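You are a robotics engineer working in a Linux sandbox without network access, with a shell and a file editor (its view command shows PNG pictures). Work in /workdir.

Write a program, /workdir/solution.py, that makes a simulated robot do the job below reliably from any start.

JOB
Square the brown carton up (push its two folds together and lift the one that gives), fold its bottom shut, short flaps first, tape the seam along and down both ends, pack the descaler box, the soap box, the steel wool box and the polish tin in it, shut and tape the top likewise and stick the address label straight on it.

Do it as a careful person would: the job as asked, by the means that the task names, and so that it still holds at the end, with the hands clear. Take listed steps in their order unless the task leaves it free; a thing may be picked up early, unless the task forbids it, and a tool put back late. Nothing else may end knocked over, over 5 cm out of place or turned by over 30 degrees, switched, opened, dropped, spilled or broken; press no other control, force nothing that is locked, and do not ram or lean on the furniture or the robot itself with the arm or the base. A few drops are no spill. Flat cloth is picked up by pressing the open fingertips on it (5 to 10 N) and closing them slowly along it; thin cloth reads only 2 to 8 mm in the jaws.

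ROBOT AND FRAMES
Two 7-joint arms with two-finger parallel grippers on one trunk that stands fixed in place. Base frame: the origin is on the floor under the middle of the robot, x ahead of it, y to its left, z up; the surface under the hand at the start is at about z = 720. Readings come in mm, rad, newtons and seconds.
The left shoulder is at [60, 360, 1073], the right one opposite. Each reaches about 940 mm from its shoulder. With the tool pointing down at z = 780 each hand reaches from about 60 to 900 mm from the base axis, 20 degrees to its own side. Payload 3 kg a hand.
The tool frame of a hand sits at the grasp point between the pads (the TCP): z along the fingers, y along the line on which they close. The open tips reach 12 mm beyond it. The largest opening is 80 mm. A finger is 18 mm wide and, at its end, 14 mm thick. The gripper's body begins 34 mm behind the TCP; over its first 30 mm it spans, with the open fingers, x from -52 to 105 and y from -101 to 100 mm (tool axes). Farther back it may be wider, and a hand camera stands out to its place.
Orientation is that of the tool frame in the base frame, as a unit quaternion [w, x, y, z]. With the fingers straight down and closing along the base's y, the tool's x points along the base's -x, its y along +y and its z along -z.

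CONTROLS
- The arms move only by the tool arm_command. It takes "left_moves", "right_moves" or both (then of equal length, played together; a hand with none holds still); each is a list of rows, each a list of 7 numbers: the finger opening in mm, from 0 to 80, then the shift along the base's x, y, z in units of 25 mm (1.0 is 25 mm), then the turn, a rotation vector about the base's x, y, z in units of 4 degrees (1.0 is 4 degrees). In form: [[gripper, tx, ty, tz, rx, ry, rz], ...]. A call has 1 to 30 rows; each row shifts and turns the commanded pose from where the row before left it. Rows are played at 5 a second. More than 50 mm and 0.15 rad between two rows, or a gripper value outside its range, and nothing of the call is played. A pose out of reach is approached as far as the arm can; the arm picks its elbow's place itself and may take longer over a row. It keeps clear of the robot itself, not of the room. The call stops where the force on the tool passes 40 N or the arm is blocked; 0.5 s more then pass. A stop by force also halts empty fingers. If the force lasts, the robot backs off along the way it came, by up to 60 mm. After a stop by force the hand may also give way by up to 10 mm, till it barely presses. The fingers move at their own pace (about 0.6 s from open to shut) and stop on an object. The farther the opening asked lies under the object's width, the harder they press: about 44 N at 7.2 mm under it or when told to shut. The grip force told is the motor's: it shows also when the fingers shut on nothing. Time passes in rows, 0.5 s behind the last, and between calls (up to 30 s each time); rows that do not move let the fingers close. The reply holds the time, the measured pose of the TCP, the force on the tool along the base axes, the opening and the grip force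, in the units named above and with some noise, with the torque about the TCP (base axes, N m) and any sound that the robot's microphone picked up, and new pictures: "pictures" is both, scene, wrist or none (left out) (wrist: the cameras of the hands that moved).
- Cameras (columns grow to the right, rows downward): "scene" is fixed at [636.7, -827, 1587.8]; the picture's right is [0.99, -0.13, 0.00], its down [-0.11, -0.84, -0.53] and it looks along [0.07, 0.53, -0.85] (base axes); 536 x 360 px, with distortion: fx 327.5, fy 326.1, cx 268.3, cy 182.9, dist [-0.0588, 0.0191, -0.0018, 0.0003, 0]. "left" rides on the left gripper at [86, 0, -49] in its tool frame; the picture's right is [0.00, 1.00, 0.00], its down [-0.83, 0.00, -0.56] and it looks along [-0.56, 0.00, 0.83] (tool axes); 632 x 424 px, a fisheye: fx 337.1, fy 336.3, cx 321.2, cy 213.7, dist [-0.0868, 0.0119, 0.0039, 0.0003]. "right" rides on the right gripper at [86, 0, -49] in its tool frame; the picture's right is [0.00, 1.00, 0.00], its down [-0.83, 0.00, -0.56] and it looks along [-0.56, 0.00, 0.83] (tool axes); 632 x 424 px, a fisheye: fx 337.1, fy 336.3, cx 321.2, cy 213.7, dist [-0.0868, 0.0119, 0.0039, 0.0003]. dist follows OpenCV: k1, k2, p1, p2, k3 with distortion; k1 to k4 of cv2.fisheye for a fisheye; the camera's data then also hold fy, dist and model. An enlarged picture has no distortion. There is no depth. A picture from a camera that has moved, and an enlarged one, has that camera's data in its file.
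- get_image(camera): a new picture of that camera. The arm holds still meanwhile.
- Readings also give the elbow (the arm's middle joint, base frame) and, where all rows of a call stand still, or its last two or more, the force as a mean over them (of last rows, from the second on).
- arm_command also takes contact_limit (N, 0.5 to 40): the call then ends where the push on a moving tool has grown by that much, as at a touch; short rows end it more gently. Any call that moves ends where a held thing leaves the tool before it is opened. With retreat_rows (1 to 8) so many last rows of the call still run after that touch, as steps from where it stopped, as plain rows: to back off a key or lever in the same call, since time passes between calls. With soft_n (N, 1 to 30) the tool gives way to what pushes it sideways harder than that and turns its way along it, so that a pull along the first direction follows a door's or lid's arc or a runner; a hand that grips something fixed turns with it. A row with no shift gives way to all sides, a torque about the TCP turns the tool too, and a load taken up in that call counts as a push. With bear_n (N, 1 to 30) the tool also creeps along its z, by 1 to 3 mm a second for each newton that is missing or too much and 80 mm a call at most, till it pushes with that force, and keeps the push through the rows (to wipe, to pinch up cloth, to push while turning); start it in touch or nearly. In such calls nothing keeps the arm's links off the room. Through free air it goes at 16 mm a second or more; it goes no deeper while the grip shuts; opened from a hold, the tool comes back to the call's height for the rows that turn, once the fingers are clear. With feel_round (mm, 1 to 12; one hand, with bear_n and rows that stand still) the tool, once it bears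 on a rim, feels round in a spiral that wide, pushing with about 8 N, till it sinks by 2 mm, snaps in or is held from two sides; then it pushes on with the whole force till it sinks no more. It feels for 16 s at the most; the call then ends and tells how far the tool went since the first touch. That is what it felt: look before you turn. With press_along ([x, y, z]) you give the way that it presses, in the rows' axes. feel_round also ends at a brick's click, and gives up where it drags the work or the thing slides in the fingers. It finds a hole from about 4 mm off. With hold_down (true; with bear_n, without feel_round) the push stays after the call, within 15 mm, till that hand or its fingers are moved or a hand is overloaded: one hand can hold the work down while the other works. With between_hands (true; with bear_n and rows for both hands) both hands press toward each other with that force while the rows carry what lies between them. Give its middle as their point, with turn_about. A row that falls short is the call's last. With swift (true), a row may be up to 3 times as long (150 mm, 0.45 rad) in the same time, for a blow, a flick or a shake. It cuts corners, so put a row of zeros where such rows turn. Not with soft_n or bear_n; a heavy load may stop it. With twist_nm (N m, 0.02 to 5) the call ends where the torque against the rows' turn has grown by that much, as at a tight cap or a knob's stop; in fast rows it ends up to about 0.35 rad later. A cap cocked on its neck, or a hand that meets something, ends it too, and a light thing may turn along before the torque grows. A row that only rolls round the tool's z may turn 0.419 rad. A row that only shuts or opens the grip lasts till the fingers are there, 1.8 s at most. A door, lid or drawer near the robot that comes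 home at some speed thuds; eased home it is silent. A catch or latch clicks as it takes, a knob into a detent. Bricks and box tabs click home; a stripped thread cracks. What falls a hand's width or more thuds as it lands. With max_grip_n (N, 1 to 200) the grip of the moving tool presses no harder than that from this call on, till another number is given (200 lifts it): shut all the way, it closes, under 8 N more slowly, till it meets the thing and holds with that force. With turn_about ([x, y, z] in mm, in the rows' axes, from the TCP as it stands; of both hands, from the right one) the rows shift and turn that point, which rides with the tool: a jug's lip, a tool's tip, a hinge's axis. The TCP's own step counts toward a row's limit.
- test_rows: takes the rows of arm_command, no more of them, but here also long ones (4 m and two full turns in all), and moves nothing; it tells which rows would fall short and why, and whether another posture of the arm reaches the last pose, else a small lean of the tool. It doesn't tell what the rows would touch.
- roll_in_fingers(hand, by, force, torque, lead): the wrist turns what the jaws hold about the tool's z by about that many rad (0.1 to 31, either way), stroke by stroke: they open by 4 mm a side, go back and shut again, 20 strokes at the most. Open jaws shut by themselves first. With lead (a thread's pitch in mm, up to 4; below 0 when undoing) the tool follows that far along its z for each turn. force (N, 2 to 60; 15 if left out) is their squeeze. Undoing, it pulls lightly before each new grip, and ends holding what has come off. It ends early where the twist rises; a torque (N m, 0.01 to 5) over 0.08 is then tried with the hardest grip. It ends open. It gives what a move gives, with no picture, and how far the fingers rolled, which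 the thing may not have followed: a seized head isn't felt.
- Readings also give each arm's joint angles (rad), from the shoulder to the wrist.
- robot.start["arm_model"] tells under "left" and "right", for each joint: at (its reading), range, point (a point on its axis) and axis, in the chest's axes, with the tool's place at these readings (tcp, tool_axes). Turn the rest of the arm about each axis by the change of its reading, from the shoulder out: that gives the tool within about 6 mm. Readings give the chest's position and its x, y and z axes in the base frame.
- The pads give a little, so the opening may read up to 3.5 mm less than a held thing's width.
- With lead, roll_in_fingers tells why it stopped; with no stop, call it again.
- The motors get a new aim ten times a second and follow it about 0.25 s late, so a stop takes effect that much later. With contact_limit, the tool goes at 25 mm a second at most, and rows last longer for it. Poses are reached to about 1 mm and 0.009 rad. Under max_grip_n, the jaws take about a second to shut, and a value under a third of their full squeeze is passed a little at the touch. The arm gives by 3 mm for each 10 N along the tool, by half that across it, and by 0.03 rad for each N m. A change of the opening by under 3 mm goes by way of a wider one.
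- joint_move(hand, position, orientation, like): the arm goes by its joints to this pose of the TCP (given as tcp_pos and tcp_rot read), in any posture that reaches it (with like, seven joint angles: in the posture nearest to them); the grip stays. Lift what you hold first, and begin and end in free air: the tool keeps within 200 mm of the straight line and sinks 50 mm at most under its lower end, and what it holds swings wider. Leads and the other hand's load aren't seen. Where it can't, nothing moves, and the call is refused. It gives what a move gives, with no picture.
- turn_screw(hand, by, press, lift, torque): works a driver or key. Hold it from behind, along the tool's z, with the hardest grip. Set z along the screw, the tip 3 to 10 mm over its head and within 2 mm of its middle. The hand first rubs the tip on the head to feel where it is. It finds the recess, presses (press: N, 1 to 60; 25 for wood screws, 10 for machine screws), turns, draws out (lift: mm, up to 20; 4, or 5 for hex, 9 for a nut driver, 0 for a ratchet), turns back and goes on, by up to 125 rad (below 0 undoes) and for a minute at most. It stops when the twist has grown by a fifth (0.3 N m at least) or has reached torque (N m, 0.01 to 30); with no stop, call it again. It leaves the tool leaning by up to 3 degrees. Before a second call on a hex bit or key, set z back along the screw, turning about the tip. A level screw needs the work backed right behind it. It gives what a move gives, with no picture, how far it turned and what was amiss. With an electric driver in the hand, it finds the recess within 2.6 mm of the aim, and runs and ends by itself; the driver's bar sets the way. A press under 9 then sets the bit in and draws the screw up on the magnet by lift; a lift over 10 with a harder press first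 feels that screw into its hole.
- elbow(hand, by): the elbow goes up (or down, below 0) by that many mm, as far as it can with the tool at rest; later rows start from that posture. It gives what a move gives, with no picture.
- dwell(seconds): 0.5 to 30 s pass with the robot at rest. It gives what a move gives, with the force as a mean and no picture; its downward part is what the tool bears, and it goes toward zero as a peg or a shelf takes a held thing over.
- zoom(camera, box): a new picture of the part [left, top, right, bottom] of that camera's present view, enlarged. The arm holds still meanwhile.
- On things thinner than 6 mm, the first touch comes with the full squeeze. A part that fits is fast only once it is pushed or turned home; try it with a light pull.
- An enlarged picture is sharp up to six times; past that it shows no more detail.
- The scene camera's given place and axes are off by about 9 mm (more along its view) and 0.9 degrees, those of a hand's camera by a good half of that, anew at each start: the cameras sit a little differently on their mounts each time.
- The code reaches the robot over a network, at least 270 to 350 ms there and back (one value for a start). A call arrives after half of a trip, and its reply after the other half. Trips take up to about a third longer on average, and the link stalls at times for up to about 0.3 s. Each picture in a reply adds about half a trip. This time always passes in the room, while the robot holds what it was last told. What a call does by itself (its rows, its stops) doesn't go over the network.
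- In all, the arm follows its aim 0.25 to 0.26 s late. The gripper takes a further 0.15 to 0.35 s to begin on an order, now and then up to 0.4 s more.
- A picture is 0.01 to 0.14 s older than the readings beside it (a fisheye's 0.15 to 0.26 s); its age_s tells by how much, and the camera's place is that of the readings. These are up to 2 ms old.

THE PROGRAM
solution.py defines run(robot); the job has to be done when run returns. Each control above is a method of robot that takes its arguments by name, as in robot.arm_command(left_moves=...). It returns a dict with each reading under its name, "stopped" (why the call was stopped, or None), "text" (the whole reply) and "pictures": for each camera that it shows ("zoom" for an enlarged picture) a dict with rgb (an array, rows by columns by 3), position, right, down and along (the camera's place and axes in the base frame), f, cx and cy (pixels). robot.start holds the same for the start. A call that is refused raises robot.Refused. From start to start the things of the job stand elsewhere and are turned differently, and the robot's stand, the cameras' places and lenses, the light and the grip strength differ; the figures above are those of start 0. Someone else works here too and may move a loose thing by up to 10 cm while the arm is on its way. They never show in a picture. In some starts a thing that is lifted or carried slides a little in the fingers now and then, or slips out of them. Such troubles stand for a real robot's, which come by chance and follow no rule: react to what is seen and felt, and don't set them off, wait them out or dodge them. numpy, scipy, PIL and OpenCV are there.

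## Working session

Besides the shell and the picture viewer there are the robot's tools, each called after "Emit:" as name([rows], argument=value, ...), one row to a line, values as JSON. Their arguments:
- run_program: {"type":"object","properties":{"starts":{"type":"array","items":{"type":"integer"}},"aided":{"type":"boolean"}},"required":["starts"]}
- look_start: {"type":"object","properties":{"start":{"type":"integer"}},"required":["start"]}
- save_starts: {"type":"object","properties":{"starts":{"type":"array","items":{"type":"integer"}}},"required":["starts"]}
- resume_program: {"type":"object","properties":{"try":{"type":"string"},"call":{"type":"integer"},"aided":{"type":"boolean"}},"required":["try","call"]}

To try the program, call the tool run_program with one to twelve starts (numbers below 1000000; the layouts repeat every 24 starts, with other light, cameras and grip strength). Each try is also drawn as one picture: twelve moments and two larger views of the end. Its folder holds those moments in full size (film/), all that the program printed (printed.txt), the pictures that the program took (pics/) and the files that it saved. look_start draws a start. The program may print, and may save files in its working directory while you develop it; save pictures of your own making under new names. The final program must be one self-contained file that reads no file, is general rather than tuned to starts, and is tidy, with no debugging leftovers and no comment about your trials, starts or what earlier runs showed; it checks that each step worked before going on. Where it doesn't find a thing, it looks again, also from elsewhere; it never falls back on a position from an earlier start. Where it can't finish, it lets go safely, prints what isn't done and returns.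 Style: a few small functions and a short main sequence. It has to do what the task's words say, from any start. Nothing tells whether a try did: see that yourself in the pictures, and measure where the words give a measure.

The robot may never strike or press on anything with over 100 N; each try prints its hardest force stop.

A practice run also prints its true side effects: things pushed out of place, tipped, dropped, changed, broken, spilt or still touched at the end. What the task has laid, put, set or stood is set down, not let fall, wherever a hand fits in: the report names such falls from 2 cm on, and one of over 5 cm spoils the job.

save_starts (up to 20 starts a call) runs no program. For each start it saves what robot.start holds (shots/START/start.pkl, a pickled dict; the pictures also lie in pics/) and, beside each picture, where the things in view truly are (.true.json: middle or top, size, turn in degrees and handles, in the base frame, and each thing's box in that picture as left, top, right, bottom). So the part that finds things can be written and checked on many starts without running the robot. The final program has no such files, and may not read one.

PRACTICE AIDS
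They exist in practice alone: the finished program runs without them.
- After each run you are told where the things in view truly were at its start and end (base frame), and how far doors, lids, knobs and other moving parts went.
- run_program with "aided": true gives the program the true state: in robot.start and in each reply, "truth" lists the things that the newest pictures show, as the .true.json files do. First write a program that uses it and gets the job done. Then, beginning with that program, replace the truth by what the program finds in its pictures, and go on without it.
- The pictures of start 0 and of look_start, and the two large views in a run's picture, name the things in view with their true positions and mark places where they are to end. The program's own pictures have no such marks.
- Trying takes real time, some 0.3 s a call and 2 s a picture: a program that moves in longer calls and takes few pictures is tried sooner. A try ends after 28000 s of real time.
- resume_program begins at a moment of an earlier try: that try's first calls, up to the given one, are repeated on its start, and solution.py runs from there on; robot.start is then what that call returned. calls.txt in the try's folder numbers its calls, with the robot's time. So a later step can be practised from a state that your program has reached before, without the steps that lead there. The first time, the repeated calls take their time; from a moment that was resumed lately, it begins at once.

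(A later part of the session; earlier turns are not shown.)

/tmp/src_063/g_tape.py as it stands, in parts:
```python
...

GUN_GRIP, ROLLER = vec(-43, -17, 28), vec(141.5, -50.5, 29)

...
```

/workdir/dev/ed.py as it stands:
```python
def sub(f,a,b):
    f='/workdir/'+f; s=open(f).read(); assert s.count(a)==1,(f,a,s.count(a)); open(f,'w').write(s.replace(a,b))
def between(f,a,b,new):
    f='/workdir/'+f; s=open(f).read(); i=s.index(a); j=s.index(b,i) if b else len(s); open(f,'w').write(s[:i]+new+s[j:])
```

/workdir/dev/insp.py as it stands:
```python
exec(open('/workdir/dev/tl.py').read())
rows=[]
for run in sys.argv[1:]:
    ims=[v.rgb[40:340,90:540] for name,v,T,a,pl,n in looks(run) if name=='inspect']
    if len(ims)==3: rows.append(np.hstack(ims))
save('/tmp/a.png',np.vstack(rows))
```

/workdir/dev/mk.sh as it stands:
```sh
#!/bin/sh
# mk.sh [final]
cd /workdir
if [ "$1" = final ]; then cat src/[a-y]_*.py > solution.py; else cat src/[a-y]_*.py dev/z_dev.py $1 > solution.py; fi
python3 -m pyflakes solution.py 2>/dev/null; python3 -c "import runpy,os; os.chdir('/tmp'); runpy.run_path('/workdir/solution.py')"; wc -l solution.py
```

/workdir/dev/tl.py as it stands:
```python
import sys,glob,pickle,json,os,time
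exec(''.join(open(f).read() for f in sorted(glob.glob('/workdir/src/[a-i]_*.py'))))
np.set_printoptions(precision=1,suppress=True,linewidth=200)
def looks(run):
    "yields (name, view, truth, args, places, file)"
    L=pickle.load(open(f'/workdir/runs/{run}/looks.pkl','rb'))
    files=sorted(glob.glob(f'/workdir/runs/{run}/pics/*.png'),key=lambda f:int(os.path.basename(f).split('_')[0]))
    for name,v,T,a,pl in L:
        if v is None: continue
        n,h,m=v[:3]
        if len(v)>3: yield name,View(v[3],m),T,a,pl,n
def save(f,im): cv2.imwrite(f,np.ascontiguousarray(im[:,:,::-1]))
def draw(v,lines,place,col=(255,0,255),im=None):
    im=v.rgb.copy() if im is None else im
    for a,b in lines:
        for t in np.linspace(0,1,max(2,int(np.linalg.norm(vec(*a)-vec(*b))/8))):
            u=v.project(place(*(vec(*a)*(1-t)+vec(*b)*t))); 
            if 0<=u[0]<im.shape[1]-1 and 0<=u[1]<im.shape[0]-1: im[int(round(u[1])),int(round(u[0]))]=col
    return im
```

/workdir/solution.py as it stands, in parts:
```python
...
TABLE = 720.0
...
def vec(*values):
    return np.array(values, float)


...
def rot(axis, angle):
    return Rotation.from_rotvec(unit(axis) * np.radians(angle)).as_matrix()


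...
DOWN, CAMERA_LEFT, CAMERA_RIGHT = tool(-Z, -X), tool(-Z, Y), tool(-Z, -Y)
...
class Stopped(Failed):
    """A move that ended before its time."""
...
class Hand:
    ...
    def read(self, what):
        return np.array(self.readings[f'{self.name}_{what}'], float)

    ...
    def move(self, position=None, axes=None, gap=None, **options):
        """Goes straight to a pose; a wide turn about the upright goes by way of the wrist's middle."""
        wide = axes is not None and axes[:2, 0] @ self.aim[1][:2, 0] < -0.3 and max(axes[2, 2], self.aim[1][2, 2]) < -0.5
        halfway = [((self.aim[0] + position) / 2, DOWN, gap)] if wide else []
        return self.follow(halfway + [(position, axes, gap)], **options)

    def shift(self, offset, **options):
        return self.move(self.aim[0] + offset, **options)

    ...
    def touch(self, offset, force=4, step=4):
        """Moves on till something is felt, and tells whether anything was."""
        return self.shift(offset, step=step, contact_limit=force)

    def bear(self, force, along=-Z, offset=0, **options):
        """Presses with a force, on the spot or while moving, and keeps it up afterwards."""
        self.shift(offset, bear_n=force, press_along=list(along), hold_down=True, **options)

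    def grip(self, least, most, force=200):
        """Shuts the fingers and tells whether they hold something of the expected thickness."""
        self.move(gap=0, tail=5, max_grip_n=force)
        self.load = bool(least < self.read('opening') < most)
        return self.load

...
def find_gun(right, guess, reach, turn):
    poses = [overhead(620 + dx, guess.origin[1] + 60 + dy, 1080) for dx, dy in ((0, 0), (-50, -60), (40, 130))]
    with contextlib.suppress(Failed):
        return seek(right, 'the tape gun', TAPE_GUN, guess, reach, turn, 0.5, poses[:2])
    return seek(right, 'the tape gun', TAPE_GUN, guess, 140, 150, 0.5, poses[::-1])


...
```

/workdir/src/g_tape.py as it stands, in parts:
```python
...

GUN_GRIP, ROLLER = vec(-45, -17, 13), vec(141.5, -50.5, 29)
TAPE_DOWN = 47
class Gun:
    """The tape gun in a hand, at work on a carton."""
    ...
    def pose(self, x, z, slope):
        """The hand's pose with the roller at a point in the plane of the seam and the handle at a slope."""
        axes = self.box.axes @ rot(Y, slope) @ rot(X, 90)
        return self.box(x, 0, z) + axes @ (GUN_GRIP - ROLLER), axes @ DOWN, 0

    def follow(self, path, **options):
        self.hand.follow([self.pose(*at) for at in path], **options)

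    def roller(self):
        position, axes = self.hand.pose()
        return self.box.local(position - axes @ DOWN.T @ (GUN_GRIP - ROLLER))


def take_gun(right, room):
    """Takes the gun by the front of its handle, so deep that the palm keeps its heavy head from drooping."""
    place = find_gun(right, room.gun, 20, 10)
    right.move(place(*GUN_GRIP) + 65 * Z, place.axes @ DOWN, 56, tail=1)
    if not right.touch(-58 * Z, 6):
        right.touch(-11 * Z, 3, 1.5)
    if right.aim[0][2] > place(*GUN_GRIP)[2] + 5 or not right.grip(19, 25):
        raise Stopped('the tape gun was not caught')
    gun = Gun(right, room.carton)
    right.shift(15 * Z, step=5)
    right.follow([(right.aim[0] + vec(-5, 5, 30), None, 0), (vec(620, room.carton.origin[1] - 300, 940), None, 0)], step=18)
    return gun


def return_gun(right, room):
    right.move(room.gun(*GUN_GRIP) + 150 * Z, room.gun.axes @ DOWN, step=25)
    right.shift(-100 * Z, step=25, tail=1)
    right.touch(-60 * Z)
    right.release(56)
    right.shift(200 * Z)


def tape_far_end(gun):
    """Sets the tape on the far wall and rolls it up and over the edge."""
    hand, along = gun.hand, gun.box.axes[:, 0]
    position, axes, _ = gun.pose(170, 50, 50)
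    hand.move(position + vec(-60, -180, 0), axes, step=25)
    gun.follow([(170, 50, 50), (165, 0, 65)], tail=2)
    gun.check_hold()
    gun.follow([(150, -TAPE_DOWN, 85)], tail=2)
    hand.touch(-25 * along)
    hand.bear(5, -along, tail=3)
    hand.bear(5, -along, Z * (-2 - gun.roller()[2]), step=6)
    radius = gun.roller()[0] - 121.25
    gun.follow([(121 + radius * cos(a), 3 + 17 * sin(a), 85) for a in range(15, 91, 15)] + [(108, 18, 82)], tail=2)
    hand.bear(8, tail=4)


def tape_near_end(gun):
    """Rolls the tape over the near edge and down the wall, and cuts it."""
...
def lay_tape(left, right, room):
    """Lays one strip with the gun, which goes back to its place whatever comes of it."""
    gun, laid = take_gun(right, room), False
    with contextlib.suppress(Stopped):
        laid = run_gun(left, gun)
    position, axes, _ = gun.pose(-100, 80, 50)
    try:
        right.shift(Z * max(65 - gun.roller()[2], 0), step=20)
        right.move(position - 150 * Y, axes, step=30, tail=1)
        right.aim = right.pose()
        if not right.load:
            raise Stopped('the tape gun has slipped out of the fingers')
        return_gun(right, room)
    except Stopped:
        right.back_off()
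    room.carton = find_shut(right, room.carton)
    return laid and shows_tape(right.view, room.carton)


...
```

```bash
cd /workdir; cat src/e_square.py src/f_flaps.py
```

```text
# ---------------------------------------------------------------- looking round

def overhead(x, y, z=1100, heading=0, tilt=15):
    """A pose from which the camera looks down past the fingers."""
    return vec(x, y, z), rot(Z, heading) @ rot(Y, tilt) @ DOWN


def seek(hand, what, lines, guess, reach, turn, least, poses):
    """Looks for a thing from one pose after another, and farther afield each time, till it shows clearly."""
    for pose in poses:
        view = hand.look(*pose)
        for more in (0, 1):
            found = fit([view], lines, guess, reach + 100 * more, turn + 30 * more)
            if found.score >= least:
                return found
    raise Failed(f'{what} was not found')


def calibrate_cameras(left, right):
    """Takes pictures of the table from several sides to learn how the hands' cameras sit."""
    stops = [(overhead(640, 60), overhead(640, -350)), (overhead(600, 200, 1030, 0, 0), overhead(620, -600)),
             (overhead(700, 130, 1050, -90, 0), overhead(700, -420, 1050, 90, 0)),
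             (overhead(660, 60, 1000, 0, 0), overhead(640, -420, 1000, 0, 0)),
             (overhead(680, 100, 1050, 90, 0), overhead(700, -330, 1050, -90, 0))]
    play({hand: [(np.maximum(hand.aim[0], (-np.inf, -np.inf, 1020)), None, 80)] for hand in (left, right)})
    pictures = []
    for at_left, at_right in stops:
        play({left: [(*at_left, 80)], right: [(*at_right, 80)]}, tail=5, pictures='wrist')
        pictures.append(left.readings['pictures'])
    for hand in (left, right):
        hand.mount = calibrate([taken[hand.name] for taken in pictures])


def find_gun(right, guess, reach, turn):
    poses = [overhead(620 + dx, guess.origin[1] + 60 + dy, 1080) for dx, dy in ((0, 0), (-50, -60), (40, 130))]
    with contextlib.suppress(Failed):
        return seek(right, 'the tape gun', TAPE_GUN, guess, reach, turn, 0.5, poses[:2])
    return seek(right, 'the tape gun', TAPE_GUN, guess, 140, 150, 0.5, poses[::-1])


def find_label(hand, guess, reach, turn):
    poses = [overhead(guess.origin[0] - 200 + dx, guess.origin[1] + 60 * hand.side + dy, 1020, -15 * hand.side, 0)
             for dx, dy in ((0, 0), (-40, -50), (-40, 50))]
    return seek(hand, 'the address label', LABEL, guess, reach, turn, 0.5, poses)


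class Room:
    """Where the carton and the things round it were last seen."""

    def __init__(self, left, right):
        self.gun = find_gun(right, Place(725, -690, 8), 110, 30)
        self.carton, self.rise = find_flat(right, Place(710, -290, 0), 120, 32)
        poses = [overhead(640, 60), overhead(600, 160)]
        self.basket = seek(left, 'the basket', BASKET, Place(800, 280, 0), 110, 6, 0.4, poses)
        self.basket_edge = min(self.basket(x, -144, 0)[1] for x in (-249, 249))
        self.board, self.goods = None, {}
        self.find_goods(left, GOODS)
        middle = np.mean([good.origin for good in self.goods.values()], 0)
        self.board = seek(left, 'the board', BOARD, Place(*middle[:2], 0), 40, 90, 0.4, poses)
        self.board_edge = min(self.board(x, y, 0)[1] for x in (-110, 110) for y in (-85, 85))
        self.label = find_label(left, Place(880, 20, 0, LABEL_HEIGHT), 120, 35)
        park(left)

    def floor(self, point):
        """The height of the board or the table under a point."""
        return BOARD_TOP if not self.board or (np.abs(self.board.local(point)[:2]) < (110, 85)).all() else TABLE

    def workplace(self, height):
        """Where both hands can work on the standing carton; for packing, it leaves the hand room beside the goods."""
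        boxes = [good.origin[1] - 205 for name, good in self.goods.items() if name != TIN and height == UPRIGHT]
        return Place(635, min(-310, self.board_edge - 110, *boxes), 0, height)

    def find_good(self, view, name):
        """Looks for a good by its colour, then fits its shape."""
        spot = spot_good(view, name, Place(0, 0, 0, BOARD_TOP), (520, 850), (self.carton.origin[1] + 95, self.basket_edge - 5))
        if spot is None:
            return None
        good = fit([view], good_lines(GOODS[name][0]), Place(*spot[:2], 0, self.floor(spot)), 45, 90 * (name != TIN))
        return Place(*good.origin[:2], good.yaw * (name != TIN), good.origin[2]) if good.score > 0.4 else None

    def find_goods(self, hand, names):
        missing = set(names)
        for x, y in ((600, 0), (560, -80), (640, -40), (580, -160)):
            view = hand.look(*overhead(x, y, 1040))
            found = {name: self.find_good(view, name) for name in missing}
            self.goods.update({name: good for name, good in found.items() if good})
            missing = {name for name in missing if not found[name]}
            if not missing:
                return
        raise Failed(f'the {min(missing)} was not found')


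def park(left):
    left.travel(vec(480, 260, 1080), DOWN)


# ---------------------------------------------------------------- squaring the carton up

def find_flat(right, guess, reach, turn, rises=(2,)):
    """The carton that is not yet square, and the angle at which its short walls rise."""
    for dx, dy in ((0, 0), (40, -70), (-40, 70)):
        view = right.look(*overhead(620 + dx, guess.origin[1] - 85 + dy))
        for more in (0, 1):
            found = {rise: fit([view], flat_carton(rise), guess, reach + 100 * more, turn + 30 * more) for rise in rises}
            rise = max(found, key=lambda angle: found[angle].score)
            if found[rise].score > 0.38:
                return found[rise], rise
    raise Failed('the flat carton was not found')


def draw_near(right, room):
    """Slides the flat carton to the table's edge, between the board and the tape gun.

    Drawn off its middle, it turns on the way."""
    least, most = room.gun(34, 8, 0)[1] + 369, room.board_edge - 145
    spare = min(10, (most - least) / 2)
    goal = Place(609, np.clip(-250, least + spare, most - spare), 0)
    for _ in range(10):
        carton = room.carton
        way = goal(0, -170, 0) - carton(0, -170, 0)
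        if (np.abs(way[:2]) < (6, 8)).all() and abs(carton.yaw) < 4.5:
            return
        ways = {y: goal(0, y, 0) - carton(0, y, 0) for y in range(-240, 71, 5)}
        y = min(ways, key=lambda y: abs(carton.yaw - (y + 85) * ways[y][0] / 815)) if abs(carton.yaw) > 3 else -85
        right.move(carton(0, y, 70 + 170 * sin(room.rise)), carton.axes @ CAMERA_LEFT, 70)
        right.move(carton(0, y, 32), step=15)
        right.move(bear_n=8, tail=6)
        right.move(right.aim[0] + 1.06 * ways[y] + 2.5 * unit(ways[y]), CAMERA_LEFT, step=12, bear_n=8)
        right.shift(70 * Z)
        guess = Place(*(0.2 * carton.origin + 0.8 * goal.origin)[:2], carton.yaw / 3)
        room.carton, room.rise = find_flat(right, guess, 25 + 0.6 * np.linalg.norm(way), 8 + abs(carton.yaw), {2, room.rise})
    raise Failed('the flat carton does not slide to the edge')


def push_folds(left, right, carton):
    """Sets the shut fingers against the two folds and pushes them together; the left hand leans to reach its fold."""
    for lean, x in ((0, 0), (12, 0), (12, -25), (18, -35)):
        axes, inward = carton.axes @ rot(Y, -lean) @ CAMERA_LEFT, carton.axes[:, 1]
        if left.reaches(carton(x, 105, 17), axes):
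            break
    for height, options in ((125, {}), (12, {'tail': 2}), (0, {'step': 3, 'tail': 1, 'contact_limit': 6})):
        play({left: [(carton(x, 135, 2 + 12 * cos(lean) + 14 * sin(lean) + height), axes, 0)],
              right: [(carton(x, -314, 16.5 + height), carton.axes @ CAMERA_LEFT, 0)]}, **options)
    if lean and left.touch(-5 * Z, 3, 2):
        left.shift(Z)
    left.shift(-16 * inward)
    right.touch(30 * inward, 10)
    for _ in range(5):
        force = max(np.linalg.norm(hand.read('contact_force')) for hand in (left, right))
        if force > 33.5:
            break
        more = inward * min((35.5 - force) / 2.8, 7)
        play({left: [(left.aim[0] - more, None, 0)], right: [(right.aim[0] + more, None, 0)]}, step=2, tail=3)


def lift_fold(right, inward):
    """Lifts the pushed right fold as it gives, and holds it up till the creases have taken some set."""
    def fold(angle, slack):
        return start + inward * (170 * (1 - cos(angle)) - slack) + Z * 170 * (sin(angle) - 0.035), None, 0
    start = right.aim[0]
    right.follow([fold(a, 0) for a in np.arange(2.5, 8, 0.5)], tail=2)
    right.follow([fold(a, np.interp(a, (8, 12, 40), (0, 14, 20))) for a in np.r_[9:14, 14:49:2]], tail=3)
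    right.wait(8)
    right.follow([fold(a, np.interp(a, (20, 48), (36, 20))) for a in range(46, 15, -3)])


def open_flat(left, right, carton):
    inward = carton.axes[:, 1]
    with contextlib.suppress(Stopped):
        push_folds(left, right, carton)
        lift_fold(right, inward)
    for hand in (right, left):
        out = inward * hand.side
        with contextlib.suppress(Short):
            hand.follow([(hand.aim[0] + 12 * out, None, 0), (vec(*(hand.aim[0] + 30 * out)[:2], 950), None, 0)], brushing=True)
    park(left)


def roll_square(right, carton, rise):
    """Pinches a short flap and turns its wall well past upright, so that the carton stays square."""
    def pinch(angle, shift=(0, 0), depth=17, gap=0):
        outward = rot(X, -angle) @ -Y
        return carton(*(vec(depth - 137 + shift[0], shift[1] - 121, 2.5) + 50 * outward)), carton.axes @ tool(X, outward), gap

    position, axes, _ = pinch(rise, depth=-18)
    axes = rot(Y, 6) @ axes
    right.move(vec(560, position[1] - 60, 1000), DOWN, 16)
    right.jump(position + 150 * Z, axes, [-1.85, 0.7, 1.05, 2.91, 2.36, 1.22, 0.77])
    right.move(position, axes, tail=2)
    right.move(*pinch(rise, gap=16), step=12)
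    if not right.grip(1.5, 5):
        raise Stopped('the flap was not caught')
    right.follow([pinch(a, (0, np.interp(a, (20, 90), (0, -50)))) for a in np.linspace(rise, 133, 26)])
    right.wait(16)
    right.follow([pinch(a, (0, -50)) for a in np.linspace(133, 89, 10)])
    right.move(*pinch(89, (45, -80)), step=15)
    right.release(25)
    right.follow([(right.aim[0] + offset, None, 25) for offset in (vec(-45, 0, 0), vec(-60, 0, 60))])
    return Place(*carton(45, -80, 0)[:2], carton.yaw)


def make_square(left, right, room):
    """Opens the carton if it is still flat, and rolls it square if it has opened."""
    if room.rise is None:
        room.carton, room.rise = find_flat(right, room.carton, 60, 8, (2, 12, 22, 37, 52, 67, 82))
    if room.rise < 30:
        draw_near(right, room)
    carton, rise, room.rise = room.carton, room.rise, None
    if rise < 10:
        open_flat(left, right, carton)
        carton, rise = find_flat(right, Place(*carton(0, -25, 0)[:2], carton.yaw), 30, 6, range(2, 33, 5))
    room.carton = roll_square(right, carton, rise) if rise > 10 else carton
    return rise > 10


def find_lying(left, guess):
    poses = [overhead(x, guess.origin[1] + dy, 1100, -90, -10) for x, dy in ((600, 330), (540, 280), (640, 400))]
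    carton = seek(left, 'the squared carton', lying_carton(0), guess, 15, 6, 0.3, poses)
    park(left)
    return carton


def stand_up(left, right, room):
    """Takes the lying carton by its upper long flap and stands it on its top flaps."""
    carton, goal = find_lying(left, room.carton), room.workplace(BOTTOM_UP)
    fingers = rot(Z, 30) @ carton.axes[:, 0]
    grasp, axes = carton(-123, 0, 175), tool(fingers, np.cross(Z, fingers))
    right.jump(grasp - 60 * fingers, axes, [-0.6, 0.3, 0.1, 2.7, 2.1, 1.5, -1.5])
    right.move(gap=40, tail=1)
    right.move(grasp, axes, step=15)
    if not right.grip(1.5, 5):
        raise Stopped('the flap was not caught')
    start, end = grasp + vec(10, 0, 50), goal(8, 85, 1003 - BOTTOM_UP)
    right.follow([(start + (end - start) * t + Z * 60 * sin(180 * t), rot(Z, 90 * t) @ rot(Y, 90 * t) @ rot(Z, -carton.yaw * t) @ axes, 0)
                  for t in np.linspace(0, 1, 22)], tail=2)
    right.touch(-40 * Z)
    right.release(30)
    right.shift(120 * Z)
    room.carton = goal
    return True


def square_up(left, right, room):
    attempt('the carton does not open', make_square, left, right, room, tries=4)
    attempt('the carton was not stood up', stand_up, left, right, room)


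# ---------------------------------------------------------------- the flaps

def flap_angle(view, box, flap, expected):
    """The angle of a short flap. A standing flap shows faintly, so that and the expected angle are favoured."""
    tried, pose = np.arange(-15, 115, 1.5), np.array([[*box.origin[:2], box.yaw, box.origin[2]]])
    scores = np.array([match([view], skewed(flap_lines(flap, a), box), pose, count=80)[0] for a in tried])
    return tried[np.argmax(scores + 0.08 * (tried < 17) + 0.06 * (np.abs(tried - expected) < 17))]


def find_open(right, guess, angles, side=1):
    """The standing carton and the angles of its flaps, given roughly how they stand; the camera is on one side of it."""
    for dx, dy in ((0, 0), (-40, -40), (30, 30)):
        view = right.look(*overhead(*guess(dx, dy, 255), guess.yaw - 90 * side, 8 if right.load else 20))
        for more in (0, 1):
            box = fit([view], skewed(open_carton(angles), guess), guess, 25 + 100 * more, 8 + 25 * more)
            found = {**angles, **{flap: flap_angle(view, box, flap, angles[flap]) for flap in (FAR, NEAR)}}
            box = fit([view], skewed(open_carton(found), box), box, 5, 2)
            if box.score > 0.3:
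                return box, found
    raise Failed('the carton was not found')


def draw_in(right, room, box, angles):
    """Draws the open carton by its right flap to where both hands can work on it."""
    goal = room.workplace(box.origin[2])
    for _ in range(3):
        if box.near(goal, 20, 6) and box.origin[1] > min(-335, goal.origin[1] - 8):
            return box, angles
        right.move(box(0, -86.5, 125), box.axes @ DOWN, 36)
        if not right.touch(-50 * Z) and right.grip(1.5, 5):
            right.move(goal(0, -86.5, 75), DOWN, step=8, tail=2)
        right.release(36)
        right.shift(80 * Z)
        box, angles = find_open(right, goal, angles)
    raise Failed('the carton does not come to its place')


def arc(radius, angle):
    return vec(radius * sin(angle), radius * cos(angle))


def fold_short(right, box, flap, start):
    """Draws a short flap in by its edge with the shut fingers; it springs back half of the way."""
    def tip(inward, height):
        return box(flap[0] * (121.5 - inward), -26.5, height + 12), box.axes @ CAMERA_LEFT, 0

    def edge(angle):
        inward, height = arc(85, angle) if angle <= 90 else arc(71, angle) + vec(14, 0)
        return tip(inward, height + np.interp(angle - start, (10, 35, 80), (-2.5, 0, 1.75)))
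    right.move(*tip(*arc(85, start) + vec(0, 14)))
    right.touch(-18 * Z)
    right.follow([edge(a) for a in np.linspace(start, 108, 21)], tail=2, brushing=True)
    right.follow([edge(a) for a in np.linspace(100, 45, 7)] + [(edge(45)[0] + 25 * Z, None, 0)], brushing=True)


def crease_short(right, box, flap):
    """Squeezes a short flap against the inside of its wall, after which it stays level."""
    def inner(inward, height, gap=80):
        return box(flap[0] * (121.5 - inward + gap / 2), -26.5, height + 12), box.axes @ CAMERA_LEFT, gap

    def face(angle):
        return inner(*(arc(76, angle) - vec(14, 0) if angle <= 90 else arc(62, angle)) + vec(0, 1.75))
    right.move(*inner(45, 85), tail=2)
    right.follow([face(a) for a in np.linspace(50, 133, 12)], tail=1, brushing=True)
    right.follow([inner(45, -40.5, gap) for gap in (72, 64, 56, 50)], tail=2, brushing=True)
    right.follow([inner(gap - 1.75, -40.5, gap) for gap in (46, 40, 34, 28, 22)], tail=1, brushing=True)
    right.wait(5)
    right.follow([inner(gap - 1.75, -40.5, gap) for gap in (27, 34, 40, 47)] + [inner(45, -40.5, gap) for gap in (58, 69, 80)],
                 tail=1, brushing=True)
    right.follow([face(a) for a in np.linspace(133, 80, 6)] + [inner(60, 100)], brushing=True)


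def level_short(right, box, angles, flap, least):
    """Works on a short flap till it stays folded in by the least angle."""
    for _ in range(5):
        if angles[flap] >= least:
            return box, angles
        if angles[flap] < 35:
            fold_short(right, box, flap, angles[flap])
        else:
            crease_short(right, box, flap)
        box, angles = find_open(right, box, {**angles, flap: 57 if angles[flap] < 35 else 94})
    raise Failed('a short flap does not stay down')


def on_long(box, hand, x, angle, off=0):
    """The pose in which a hand's shut fingers lie on the outside of the long flap on its side."""
    radius, tilt = (78, 50) if hand.side > 0 else (72, 45)
    inward = -hand.side * Y
    fingers, camera = inward * sin(tilt) - Z * cos(tilt), hand.side * (inward * cos(tilt) + Z * sin(tilt))
    up, out = inward * sin(angle) + Z * cos(angle), Z * sin(angle) - inward * cos(angle)
    corner = 9 if angle + tilt < 90 else -9
    point = vec(x, 0, 3.5) - 86.5 * inward + (radius - 9 + corner) * up + (1.75 + off) * out
    return box(*(point - 12 * fingers - corner * hand.side * camera)), box.axes @ tool(fingers, camera), 0


def left_beside(left, box, x):
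    position, axes, _ = on_long(box, left, x, 0, 60)
    left.move(gap=0)
    left.jump(position + vec(0, 100, 120), axes, [0.48, 0.75, 0.32, 1.46, 1.08, 0.57, 1.4])


def right_beside(right, box, x):
    position, axes, _ = on_long(box, right, x, 0, 60)
    right.move(box(x, -170, 200), box.axes @ DOWN, 0)
    right.follow([(position + 70 * Z, axes, 0), (position, axes, 0)])


def fold_long(box, places):
    """Folds long flaps down; places tells for each hand where along the seam it does so."""
    play({hand: [on_long(box, hand, x, 0, off) for off in (60, 25)] for hand, x in places.items()})
    play({hand: [on_long(box, hand, x, a) for a in range(-10, 91, 5)] for hand, x in places.items()}, tail=2, brushing=True)


def press_at(left, box, x, y, force=16):
    """Moves the left hand's fingers to a spot on the shut flaps and presses there."""
    left.shift(22 * Z, tail=1, brushing=True)
    left.move(box(x, y, 42), step=25, brushing=True)
    left.touch(-25 * Z)
    left.bear(force, tail=6)


def lift_off(left):
    left.follow([(left.aim[0] + offset, None, 0) for offset in (vec(0, 0, 30), vec(0, 200, 150))], brushing=True)


def take_over(left, right, box):
    """Leaves both long flaps to the left hand, which presses on the seam."""
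    right.bear(14, tail=6)
    press_at(left, box, -30, -2)
    right.follow([(right.aim[0] + offset, None, 0) for offset in (vec(0, -10, 30), vec(0, -130, 110))])


def fold_shorts(left, right, room, leasts):
    """Folds the short flaps in; leasts lists them with the angle at which each has to stay."""
    box, angles = draw_in(right, room, *find_open(right, room.carton, UNFOLDED))
    for flap, least in leasts:
        box, angles = level_short(right, box, angles, flap, least)
    room.carton = draw_in(right, room, box, angles)[0]
    return True


def fold_together(left, right, box):
    right_beside(right, box, 15)
    left_beside(left, box, -15)
    fold_long(box, {left: -15, right: 15})


def fold_in_turn(left, right, box):
    """The goods keep the far flap from being creased, so the right hand holds it till a long flap lies on it."""
    left_beside(left, box, -45)
    axes = box.axes @ rot(X, 20) @ CAMERA_LEFT
    path = [box(135.5 - 58 * sin(a), -13, 58 * cos(a) + 4.75) - 12 * axes[:, 2] for a in range(45, 96, 7)]
    right.follow([(position, axes, 0) for position in [path[0] + 60 * Z] + path], tail=2, brushing=True)
    fold_long(box, {left: -45})
    left.bear(12, tail=6)
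    right.follow([(right.aim[0] + offset, None, 0) for offset in (vec(0, -12, 40), vec(30, -42, 140))])
    right_beside(right, box, 40)
    fold_long(box, {right: 40})


def fold_longs(left, right, room, fold):
    """Folds the long flaps down in a given way, and tells whether the left hand then holds them level."""
    box = room.carton
    with contextlib.suppress(Stopped):
        fold(left, right, box)
        take_over(left, right, box)
        if box.local(left.pose()[0])[2] < 27:
            return True
    right.withdraw()
    lift_off(left)
    room.carton = find_open(right, box, {FAR: 90, NEAR: 90, LEFT_FLAP: 50, RIGHT_FLAP: 50})[0]
    return False


def shut_bottom(left, right, room):
    attempt('the short flaps do not stay down', fold_shorts, left, right, room, ((FAR, 88), (NEAR, 88), (FAR, 88)))
    attempt('the long flaps do not lie down', fold_longs, left, right, room, fold_together)


def shut_top(left, right, room):
    attempt('the short flaps do not stay down', fold_shorts, left, right, room, ((NEAR, 88), (FAR, 35)))
    attempt('the long flaps do not lie down', fold_longs, left, right, room, fold_in_turn)
```

```bash
cd /workdir; cat dev/lg.sh; awk '/===== 6/{f=1} f' runs/066_start30/log.txt | head -34 | cut -c1-330; echo; awk '/===== 6/{f=1} f' runs/066_start25/log.txt | sed -n 12,32p | cut -c1-230
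```

```text
#!/bin/sh
# lg.sh run from to : compact log
sed -n "${2:-1},${3:-9999}p" /workdir/runs/$1/log.txt | sed -e 's/ M\[[^]]*\]//g' -e 's/ q\[[^]]*\]//g' -e 's/  */ /g' -e "s/'//g" | cut -c1-${4:-170}
===== 6 tape the top after call 346
347 846s tape_seam/find_shut:1067  r[630,-312,1051] F[1,0,0] M[0.0,-0.0,-0.0] g80.0  
   shut (630.2,-317.0/-2.6 s0.46) None {'frontT': 90, 'leftT': 91, 'backT': 85, 'rightT': 90, 'backwall': 92, 'leftB': 90, 'frontB': 90, 'backB': 90}
   no truth find_shut 'brown carton'
350 851s take_gun/find_gun:559  r[620,-619,1081] F[1,0,0] M[-0.0,-0.0,0.0] g80.0  
   gun (714.8,-680.0/20.1 s0.67)
   no truth find_gun 'blue tape gun'
352 854s lay_tape/take_gun:999  r[680,-710,795] F[1,0,0] M[0.0,-0.0,0.0] g56.0  
353 858s lay_tape/take_gun:1000  r[680,-712,747] F[0,0,0] M[0.0,-0.0,-0.0] g56.0  
354 860s lay_tape/take_gun:1000  r[680,-712,747] F[-1,0,0] M[0.1,-0.0,0.0] g21.7  
   gun in hand [31.3 27.6] [ 0.4  0.1 30.5]
356 862s lay_tape/take_gun:1003  r[680,-712,762] F[0,1,-4] M[-0.2,0.2,0.0] g21.7  
357 866s lay_tape/take_gun:1004  r[620,-617,940] F[-1,0,-4] M[-0.2,0.2,0.0] g22.1  
358 869s run_gun/tape_far_end:1020  r[648,-499,1031] F[0,0,-4] M[-0.0,0.3,-0.0] g22.0  
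359 872s run_gun/tape_far_end:1021  r[746,-320,1001] F[0,0,-4] M[-0.0,0.2,-0.0] g22.0  
   gun in hand [67.1 24.2] [ 0.2 -0.7 27.9]
361 875s run_gun/tape_far_end:1023  r[796,-324,960] F[0,-1,-4] M[0.0,0.1,0.0] g22.0  
362 877s run_gun/tape_far_end:1024  r[778,-323,960] F[3,1,-4] M[0.0,-0.4,0.1] g22.0 q[-0.5,1.0,0.4,1.3,1.1,1.5,0.8] touch TXT ['heard: rip']
363 879s run_gun/tape_far_end:1025 B r[778,-323,960] F[3,0,-3] M[0.1,-0.6,0.1] g22.0  
364 881s run_gun/tape_far_end:1026 B r[777,-323,1003] F[4,0,-5] M[0.0,-0.7,0.1] g22.1 q[-0.5,0.9,0.4,1.3,1.2,1.5,0.9]  TXT ['heard: snap, rip, rip']
365 884s run_gun/tape_far_end:1028  r[700,-319,1019] F[4,0,-1] M[-0.1,-0.7,0.0] g23.9 q[-0.6,0.6,0.4,1.7,1.2,1.5,0.5]  TXT ['heard: rip']
366 886s run_gun/tape_far_end:1029 B r[700,-319,1016] F[5,-1,-1] M[-0.1,-1.0,0.0] g24.0  
367 887s run_gun/press_at:886  l[600,-307,851] F[-1,0,1] M[-0.0,-0.0,0.0] g0.3  
368 889s run_gun/press_at:887  l[604,-239,860] F[0,1,0] M[0.0,0.0,-0.0] g0.3  
369 891s run_gun/press_at:888  l[605,-241,840] F[0,-1,0] M[-0.0,0.0,-0.0] g0.3 touch 
370 893s run_gun/press_at:889 B l[605,-241,839] F[-3,2,16] M[-0.0,0.0,-0.0] g0.3  
371 900s lay_tape/run_gun:1058 B r[482,-305,965] F[2,3,9] M[-0.0,-1.8,0.4] g39.0 q[-0.8,0.3,0.4,2.4,1.2,1.6,0.0]  TXT ['heard: rip, rip, rip']
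372 902s run_gun/tape_near_end:1036  r[406,-308,925] F[1,1,1] M[0.0,-0.6,0.0] g32.8 q[-0.8,0.2,0.3,2.6,1.2,1.6,-0.5]  TXT ['heard: rip']
373 904s run_gun/tape_near_end:1037 B r[405,-307,925] F[0,0,2] M[-0.1,-0.7,0.0] g32.8  
374 907s run_gun/tape_near_end:1039  r[343,-303,863] F[-1,1,5] M[0.0,-1.7,0.0] g32.4 q[-0.8,0.4,0.3,2.7,1.1,1.5,-1.1]  TXT ['heard: rip']
375 910s run_gun/tape_near_end:1040 B r[347,-304,863] F[-1,1,5] M[-0.0,-1.6,0.0] g32.4  
376 911s run_gun/tape_near_end:1041 B r[350,-304,873] F[-1,-1,0] M[0.0,-0.5,-0.0] g32.4  
377 914s run_gun/tape_near_end:1045  r[418,-306,939] F[-2,1,10] M[-0.2,-2.1,0.1] g33.9 q[-0.8,0.2,0.3,2.6,1.2,1.6,-0.4]  TXT ['heard: rip']
378 915s run_gun/tape_near_end:1046  r[369,-304,1039] F[0,0,-3] M[0.0,0.3,0.0] g21.9 q[-0.8,-0.2,0.3,2.8,1.2,1.8,-0.2]  TXT ['heard: rip']

354 868s lay_tape/take_gun:1003  r[685,-673,764] F[0,0,-5] M[-0.1,0.3,0.0] g21.7  
355 871s lay_tape/take_gun:1004  r[619,-611,940] F[0,1,-3] M[-0.1,0.2,-0.0] g21.7  
356 874s run_gun/tape_far_end:1020  r[649,-495,1030] F[0,0,-4] M[-0.0,0.2,0.0] g21.7  
357 877s run_gun/tape_far_end:1021  r[750,-318,998] F[0,-1,-4] M[-0.0,0.2,0.0] g21.7  
   gun in hand [30.  30.6] [ 0.9  0.2 27.7]
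359 880s run_gun/tape_far_end:1023  r[799,-321,957] F[0,0,-4] M[0.0,0.1,-0.0] g21.7  
360 882s run_gun/tape_far_end:1024  r[782,-319,957] F[3,0,-4] M[0.0,-0.3,0.0] g21.7 q[-0.5,1.0,0.4,1.3,1.2,1.6,0.8] touch TXT ['heard: rip']
361 883s run_gun/tape_far_end:1025 B r[782,-319,957] F[4,0,-4] M[-0.0,-0.6,0.0] g21.7  
362 886s run_gun/tape_far_end:1026 B r[780,-318,1003] F[5,-1,-5] M[-0.0,-0.8,0.1] g21.7 q[-0.5,0.9,0.4,1.3,1.2,1.6,0.9]  TXT ['heard: snap, rip, rip']
363 888s run_gun/tape_far_end:1028  r[701,-315,1021] F[0,1,4] M[0.1,-0.2,0.0] g21.7 q[-0.6,0.7,0.4,1.7,1.2,1.6,0.5]  TXT ['heard: rip']
364 890s run_gun/tape_far_end:1029 B r[701,-315,1021] F[1,0,5] M[0.1,-0.2,0.0] g21.7  
365 892s run_gun/press_at:886  l[601,-307,849] F[-1,0,0] M[-0.0,0.0,0.0] g0.0  
366 893s run_gun/press_at:887  l[606,-235,860] F[1,0,0] M[0.0,0.0,0.0] g0.0  
367 896s run_gun/press_at:888  l[606,-234,839] F[0,1,1] M[0.0,0.0,-0.0] g0.0 touch 
368 898s run_gun/press_at:889 B l[607,-235,839] F[-2,2,16] M[-0.0,0.0,-0.0] g0.0  
369 904s lay_tape/run_gun:1058 B r[488,-305,1021] F[0,-1,5] M[0.0,-0.3,0.0] g21.7 q[-0.7,0.1,0.4,2.4,1.3,1.7,0.2]  TXT ['heard: rip, rip, rip, rip']
370 907s run_gun/tape_near_end:1036  r[404,-300,981] F[0,-1,1] M[0.0,-0.4,0.0] g21.7  
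371 909s run_gun/tape_near_end:1037 B r[404,-300,981] F[0,1,1] M[-0.0,-0.4,0.0] g21.7  
372 912s run_gun/tape_near_end:1039  r[344,-298,922] F[-1,0,-3] M[0.0,0.4,-0.0] g21.7  
373 914s run_gun/tape_near_end:1040 B r[346,-298,922] F[-4,0,-4] M[0.0,0.7,0.0] g21.7 q[-0.8,0.2,0.3,2.8,1.1,1.6,-0.9]  TXT ['heard: rip']
374 916s run_gun/tape_near_end:1041 B r[346,-298,883] F[-4,1,-4] M[0.1,0.8,0.0] g21.7 q[-0.8,0.3,0.3,2.7,1.1,1.5,-1.0]  TXT ['heard: rip, snap, rip']
```

```bash
cd /workdir; python3 - <<'E'
exec(open('dev/ed.py').read())
old=open('runs/066_start25/solution.py').read()
a=old.index('GUN_GRIP, ROLLER'); b=old.index('def take_gun')
f='src/g_tape.py'; s=open(f).read()
i=s.index('GUN_GRIP, ROLLER'); j=s.index('def return_gun')
new=old[a:b].replace('GUN_GRIP, ROLLER = vec(-43, -17, 28), vec(141.5, -50.5, 29)','GUN_GRIP, ROLLER, GUN_NOSE = vec(-43, -17, 28), vec(141.5, -50.5, 29), vec(146, -61.5, 1)')+'''def take_gun(right, room):
    """Takes the gun by its handle and tips it up on its nose, since lifted flat its heavy head would droop."""
    place, goal = find_gun(right, room.gun, 20, 10), vec(770, room.carton.origin[1] - 335, TABLE)
    right.move(place(*GUN_GRIP) + 50 * Z, place.axes @ DOWN, 56, tail=1)
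    if right.touch(-50 * Z, 6) or not right.grip(19, 25):
        raise Stopped('the tape gun was not caught')
    gun, nose = Gun(right, room.carton), place(*GUN_NOSE)
    tilts = {t: rot(Z, place.yaw * (1 - t)) @ rot(Y, 15 * t) @ rot(X, 38 * t) for t in np.linspace(0.1, 1, 10)}
    right.follow([(nose + (goal - nose) * t + axes @ (GUN_GRIP - GUN_NOSE), axes @ DOWN, 0) for t, axes in tilts.items()], step=20)
    right.follow([(right.aim[0] + height * Z, None, 0) for height in (5, 15, 130)], step=20)
    return gun


'''
open(f,'w').write(s[:i]+new+s[j:])
sub(f,'''    hand.bear(8, tail=4)


def tape_near_end''','''    for _ in range(3):
        hand.bear(8, tail=4)
        if hand.read('contact_force') @ along < 3:
            return
        hand.shift(8 * Z, tail=1)
    raise Stopped('the roller hangs on the edge')


def tape_near_end''')
sub(f,'''    position, axes, _ = gun.pose(-100, 80, 50)
    try:
        right.shift(Z * max(65 - gun.roller()[2], 0), step=20)
        right.move(position - 150 * Y, axes, step=30, tail=1)
        right.aim = right.pose()
''','''    position, axes, _ = gun.pose(-100, 80, 50)
    try:
        for goal in ((right.aim[0] + Z * max(65 - gun.roller()[2], 0), None), (position - 150 * Y, axes)):
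            with contextlib.suppress(Short):
                right.move(*goal, step=25, tail=1)
        right.aim = right.pose()
''')
E
sh dev/mk.sh dev/x_tape.py
```

```text
1601 solution.py
```

Emit:
resume_program(try="066_start31", call=125, aided=true)

```text
start 31: the program ran to its end; ended at 486 s after 46 calls; force stops 0; side effects: parcel back bottom is still touched; parcel front bottom is still touched; picture: runs/069_start31/film.png
truly, at the start (base frame, mm): brown carton middle [705.0, -239.0, 722.0], turned -106.0 degrees; descaler box middle [736.0, 135.0, 751.0], turned -3.0 degrees; brown carton inside top [662.0, -227.0, 808.0], turned -106.0 degrees; soap box middle [627.0, 141.0, 742.0], turned -3.0 degrees; steel wool box middle [731.0, 43.0, 747.0], turned -3.0 degrees; polish tin middle [621.0, 50.0, 741.0], turned -93.0 degrees; address label middle [863.0, 94.0, 795.0], turned -87.0 degrees; brown carton back bottom flap middle [569.0, -377.0, 732.0], turned to 0.0 degrees (shut 90.0, open 0.0); brown carton back wall middle [659.0, -403.0, 732.0], turned to 178.0 degrees (shut 90.0, open 0.0); brown carton right bottom flap middle [563.0, -412.0, 725.0], turned to -0.0 degrees (shut 90.0, open 0.0); brown carton front bottom flap middle [614.0, -214.0, 722.0], turned to 0.0 degrees (shut 90.0, open 0.0); brown carton left bottom flap middle [628.0, -181.0, 729.0], turned to 0.0 degrees (shut 90.0, open 0.0); brown carton right wall middle [649.0, -437.0, 725.0], turned to 2.0 degrees (shut 90.0, open 0.0); brown carton left wall middle [714.0, -205.0, 729.0], turned to 2.0 degrees (shut 90.0, open 0.0); grey board middle [679.0, 93.0, 723.0], turned -93.0 degrees; brown carton back top flap middle [749.0, -428.0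, 732.0], turned to 0.0 degrees (shut 90.0, open 0.0)
truly, at the end (base frame, mm): brown carton middle [635.0, -389.0, 856.0], turned 3.0 degrees; descaler box middle [736.0, 135.0, 751.0], turned -3.0 degrees; brown carton inside top [630.0, -302.0, 901.0], turned 3.0 degrees; soap box middle [627.0, 141.0, 742.0], turned -3.0 degrees; steel wool box middle [731.0, 43.0, 747.0], turned -3.0 degrees; polish tin middle [621.0, 50.0, 741.0], turned -93.0 degrees; address label middle [863.0, 94.0, 795.0], turned -87.0 degrees; brown carton front bottom flap middle [632.0, -346.0, 907.0], turned to 90.4 degrees (shut 90.0, open 0.0); brown carton left bottom flap middle [554.0, -308.0, 900.0], turned to 93.5 degrees (shut 90.0, open 0.0); brown carton back bottom flap middle [632.0, -258.0, 911.0], turned to 85.1 degrees (shut 90.0, open 0.0); brown carton right bottom flap middle [711.0, -297.0, 901.0], turned to 93.1 degrees (shut 90.0, open 0.0); brown carton left wall middle [511.0, -309.0, 856.0], turned to 88.3 degrees (shut 90.0, open 0.0); brown carton back wall middle [630.0, -215.0, 856.0], turned to 91.7 degrees (shut 90.0, open 0.0); brown carton right wall middle [754.0, -296.0, 856.0], turned to 88.3 degrees (shut 90.0, open 0.0); brown carton left top flap middle [511.0, -309.0, 766.0], turned to 0.0 degrees (shut 90.0, open 0.0); brown carton front top flap middle [635.0, -391.0, 763.0], turned to -2.5 degrees (shut 90.0, open 0.0)
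truly, parts that move: brown carton back bottom flap turns from 90 (shut) to 0 (open) degrees: 0 at the start, -2.9 to 88 on the way, 85.1 at the end; brown carton back wall turns from 90 (shut) to 0 (open) degrees: 178 at the start, 47.1 to 178 on the way, 91.7 at the end; brown carton right bottom flap turns from 90 (shut) to 0 (open) degrees: -0 at the start, -0 to 155.3 on the way, 93.1 at the end; brown carton front bottom flap turns from 90 (shut) to 0 (open) degrees: 0 at the start, 0 to 90.4 on the way, 90.4 at the end; brown carton left bottom flap turns from 90 (shut) to 0 (open) degrees: 0 at the start, 0 to 154.3 on the way, 93.5 at the end; brown carton right wall turns from 90 (shut) to 0 (open) degrees: 2 at the start, 2 to 132.9 on the way, 88.3 at the end; brown carton left wall turns from 90 (shut) to 0 (open) degrees: 2 at the start, 2 to 132.9 on the way, 88.3 at the end; brown carton back top flap turns from 90 (shut) to 0 (open) degrees: 0 at the start, 0 to 4.9 on the way, 4.2 at the end
```

```bash
cd /workdir; sed -e 's/ q\[[^]]*\]//g' runs/069_start31/log.txt | cut -c1-230; python3 dev/insp.py 069_start31
```

```text
126 333s tape_seam/find_shut:1073  r[633,-309,1136] F[1,0,0] M[0.0,0.0,-0.0] g80.1  
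   shut (631.2,-301.8/3.6 s0.52) ([634.0, -390.0, 856.0], 3.0, 90) {'frontB': 90, 'leftB': 93, 'backB': 85, 'rightB': 93, 'backwall': 92, 'frontT': -3}
       ERR(-1.0,1.7/0.6)
129 338s take_gun/find_gun:559  r[619,-580,1079] F[0,1,0] M[0.0,0.0,-0.0] g80.1  
   gun (724.4,-640.4/17.2 s0.70)
   no truth find_gun 'blue tape gun'
131 341s lay_tape/take_gun:999  r[688,-669,800] F[0,0,0] M[0.0,0.0,-0.0] g55.7  
132 345s lay_tape/take_gun:1000  r[689,-669,750] F[0,-1,-1] M[0.0,0.0,0.0] g55.7  
133 348s lay_tape/take_gun:1000  r[688,-669,750] F[1,-1,1] M[0.0,-0.1,-0.1] g21.9  
   gun in hand [36.3 38.2] [-1.7  0.1 26.8]
135 351s lay_tape/take_gun:1004  r[599,-619,815] F[0,0,-4] M[-0.1,0.3,0.0] g21.9  
136 353s lay_tape/take_gun:1005  r[599,-618,944] F[0,0,-5] M[-0.0,0.3,0.0] g21.9  
137 356s run_gun/tape_far_end:1021  r[647,-476,1114] F[1,1,-4] M[-0.0,0.2,0.0] g21.9  
138 359s run_gun/tape_far_end:1022  r[748,-294,1083] F[-1,0,-5] M[-0.0,0.2,-0.0] g21.9  
   gun in hand [37.  37.2] [-1.9  0.1 27.4]
140 362s run_gun/tape_far_end:1024  r[799,-290,1043] F[0,0,-1] M[-0.0,0.0,-0.0] g0.0  TXT ['heard: thud']
141 363s run_gun/tape_far_end:1025  r[799,-290,1043] F[-1,1,0] M[-0.0,0.0,0.0] g0.0 STOP row 1 (right hand): the held thing left the tool; the commanded pose is now the measured  
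142 365s tape_seam/lay_tape:1093  r[799,-291,1154] F[1,0,0] M[0.0,0.0,0.0] g0.0  
143 369s tape_seam/lay_tape:1093  r[438,-462,1144] F[0,-1,-1] M[0.0,-0.0,0.0] g0.0  
144 371s back_off/withdraw:414  r[438,-462,1144] F[0,0,0] M[0.0,0.0,-0.0] g12.1  
145 372s back_off/withdraw:416  r[441,-506,1146] F[-1,-1,0] M[0.0,0.0,-0.0] g12.1  
146 374s back_off/withdraw:418  r[441,-506,1146] F[0,-1,0] M[0.0,0.0,0.0] g12.1  
147 376s lay_tape/back_off:422 J r[560,-506,1080] F[0,0,1] M[0.0,0.0,-0.0] g12.1  
148 380s lay_tape/find_shut:1073  r[632,-303,1145] F[0,1,0] M[-0.0,0.0,0.0] g79.8  
   shut (631.8,-302.8/3.3 s0.54) ([634.0, -390.0, 856.0], 3.0, 90) {'frontB': 90, 'leftB': 93, 'backB': 85, 'rightB': 93, 'backwall': 92, 'frontT': -2}
       ERR(-0.2,0.7/0.3)
   state False ([634.0, -390.0, 856.0], 3.0, 90) {'frontB': 90, 'leftB': 93, 'backB': 85, 'rightB': 93, 'backwall': 92, 'frontT': -2} []
152 385s take_gun/find_gun:559  r[618,-581,1077] F[-1,0,0] M[-0.0,0.0,0.0] g79.8  
154 388s take_gun/find_gun:559  r[569,-639,1082] F[0,1,0] M[-0.0,0.0,-0.0] g79.8  
156 392s take_gun/find_gun:560  r[660,-450,1080] F[0,0,0] M[0.0,-0.0,0.0] g79.8  
158 419s take_gun/find_gun:560  r[571,-641,1080] F[0,0,0] M[-0.0,0.0,-0.0] g79.8  
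160 445s take_gun/find_gun:560  r[621,-579,1082] F[1,0,0] M[-0.0,0.0,0.0] g79.8  
   MISS find_gun the tape gun was not found
   gun None
   no truth find_gun 'blue tape gun'
   MISS lay_tape the tape gun was not found
   state  ([635.0, -389.0, 856.0], 3.0, 90) {'frontB': 90, 'leftB': 94, 'backB': 85, 'rightB': 93, 'backwall': 92, 'frontT': -2, 'backT': 4} []
Traceback (most recent call last):
  File "solution.py", line 1598, in run
    try: tape_seam(left, right, room)
         ~~~~~~~~~^^^^^^^^^^^^^^^^^^^
  File "solution.py", line 1115, in tape_seam
    attempt('the tape does not take', lay_tape, left, right, room, tries=4)
    ~~~~~~~^^^^^^^^^^^^^^^^^^^^^^^^^^^^^^^^^^^^^^^^^^^^^^^^^^^^^^^^^^^^^^^^
  File "solution.py", line 516, in attempt
    if step(left, right, *arguments):
       ~~~~^^^^^^^^^^^^^^^^^^^^^^^^^
  File "solution.py", line 1523, in spied
    if miss: raise miss
             ^^^^^^^^^^
  File "solution.py", line 1517, in spied
    try: r = f(*a, **k)
             ~^^^^^^^^^
  File "solution.py", line 1086, in lay_tape
    gun, laid = take_gun(right, room), False
                ~~~~~~~~^^^^^^^^^^^^^
  File "solution.py", line 998, in take_gun
    place, goal = find_gun(right, room.gun, 20, 10), vec(770, room.carton.origin[1] - 335, TABLE)
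                  ~~~~~~~~^^^^^^^^^^^^^^^^^^^^^^^^^
  File "solution.py", line 1523, in spied
    if miss: raise miss
             ^^^^^^^^^^
  File "solution.py", line 1517, in spied
    try: r = f(*a, **k)
             ~^^^^^^^^^
  File "solution.py", line 560, in find_gun
    return seek(right, 'the tape gun', TAPE_GUN, guess, 140, 150, 0.5, poses[::-1])
  File "solution.py", line 538, in seek
    raise Failed(f'{what} was not found')
<run_path>.Failed: the tape gun was not found

163 470s   r[620,-578,1099] F[0,-1,0] M[-0.0,0.0,-0.0] g79.8  
164 474s   r[416,-315,1030] F[0,0,0] M[0.0,0.0,-0.0] g79.8  
166 475s   r[427,-313,1035] F[0,1,0] M[0.0,0.0,-0.0] g79.8  TXT ['right hand out of reach, approached as far as the arm can: row 1 (row 1: the arm would meet the other arm; short by 27.0 mm and 0.0 rad)']
167 478s  J r[560,-313,1080] F[0,0,0] M[0.0,0.0,-0.0] g79.8  
168 482s   r[632,-302,1153] F[0,0,0] M[0.0,0.0,0.0] g79.8  
170 486s   r[810,-314,1014] F[-1,0,0] M[0.0,0.0,-0.0] g79.8  
```

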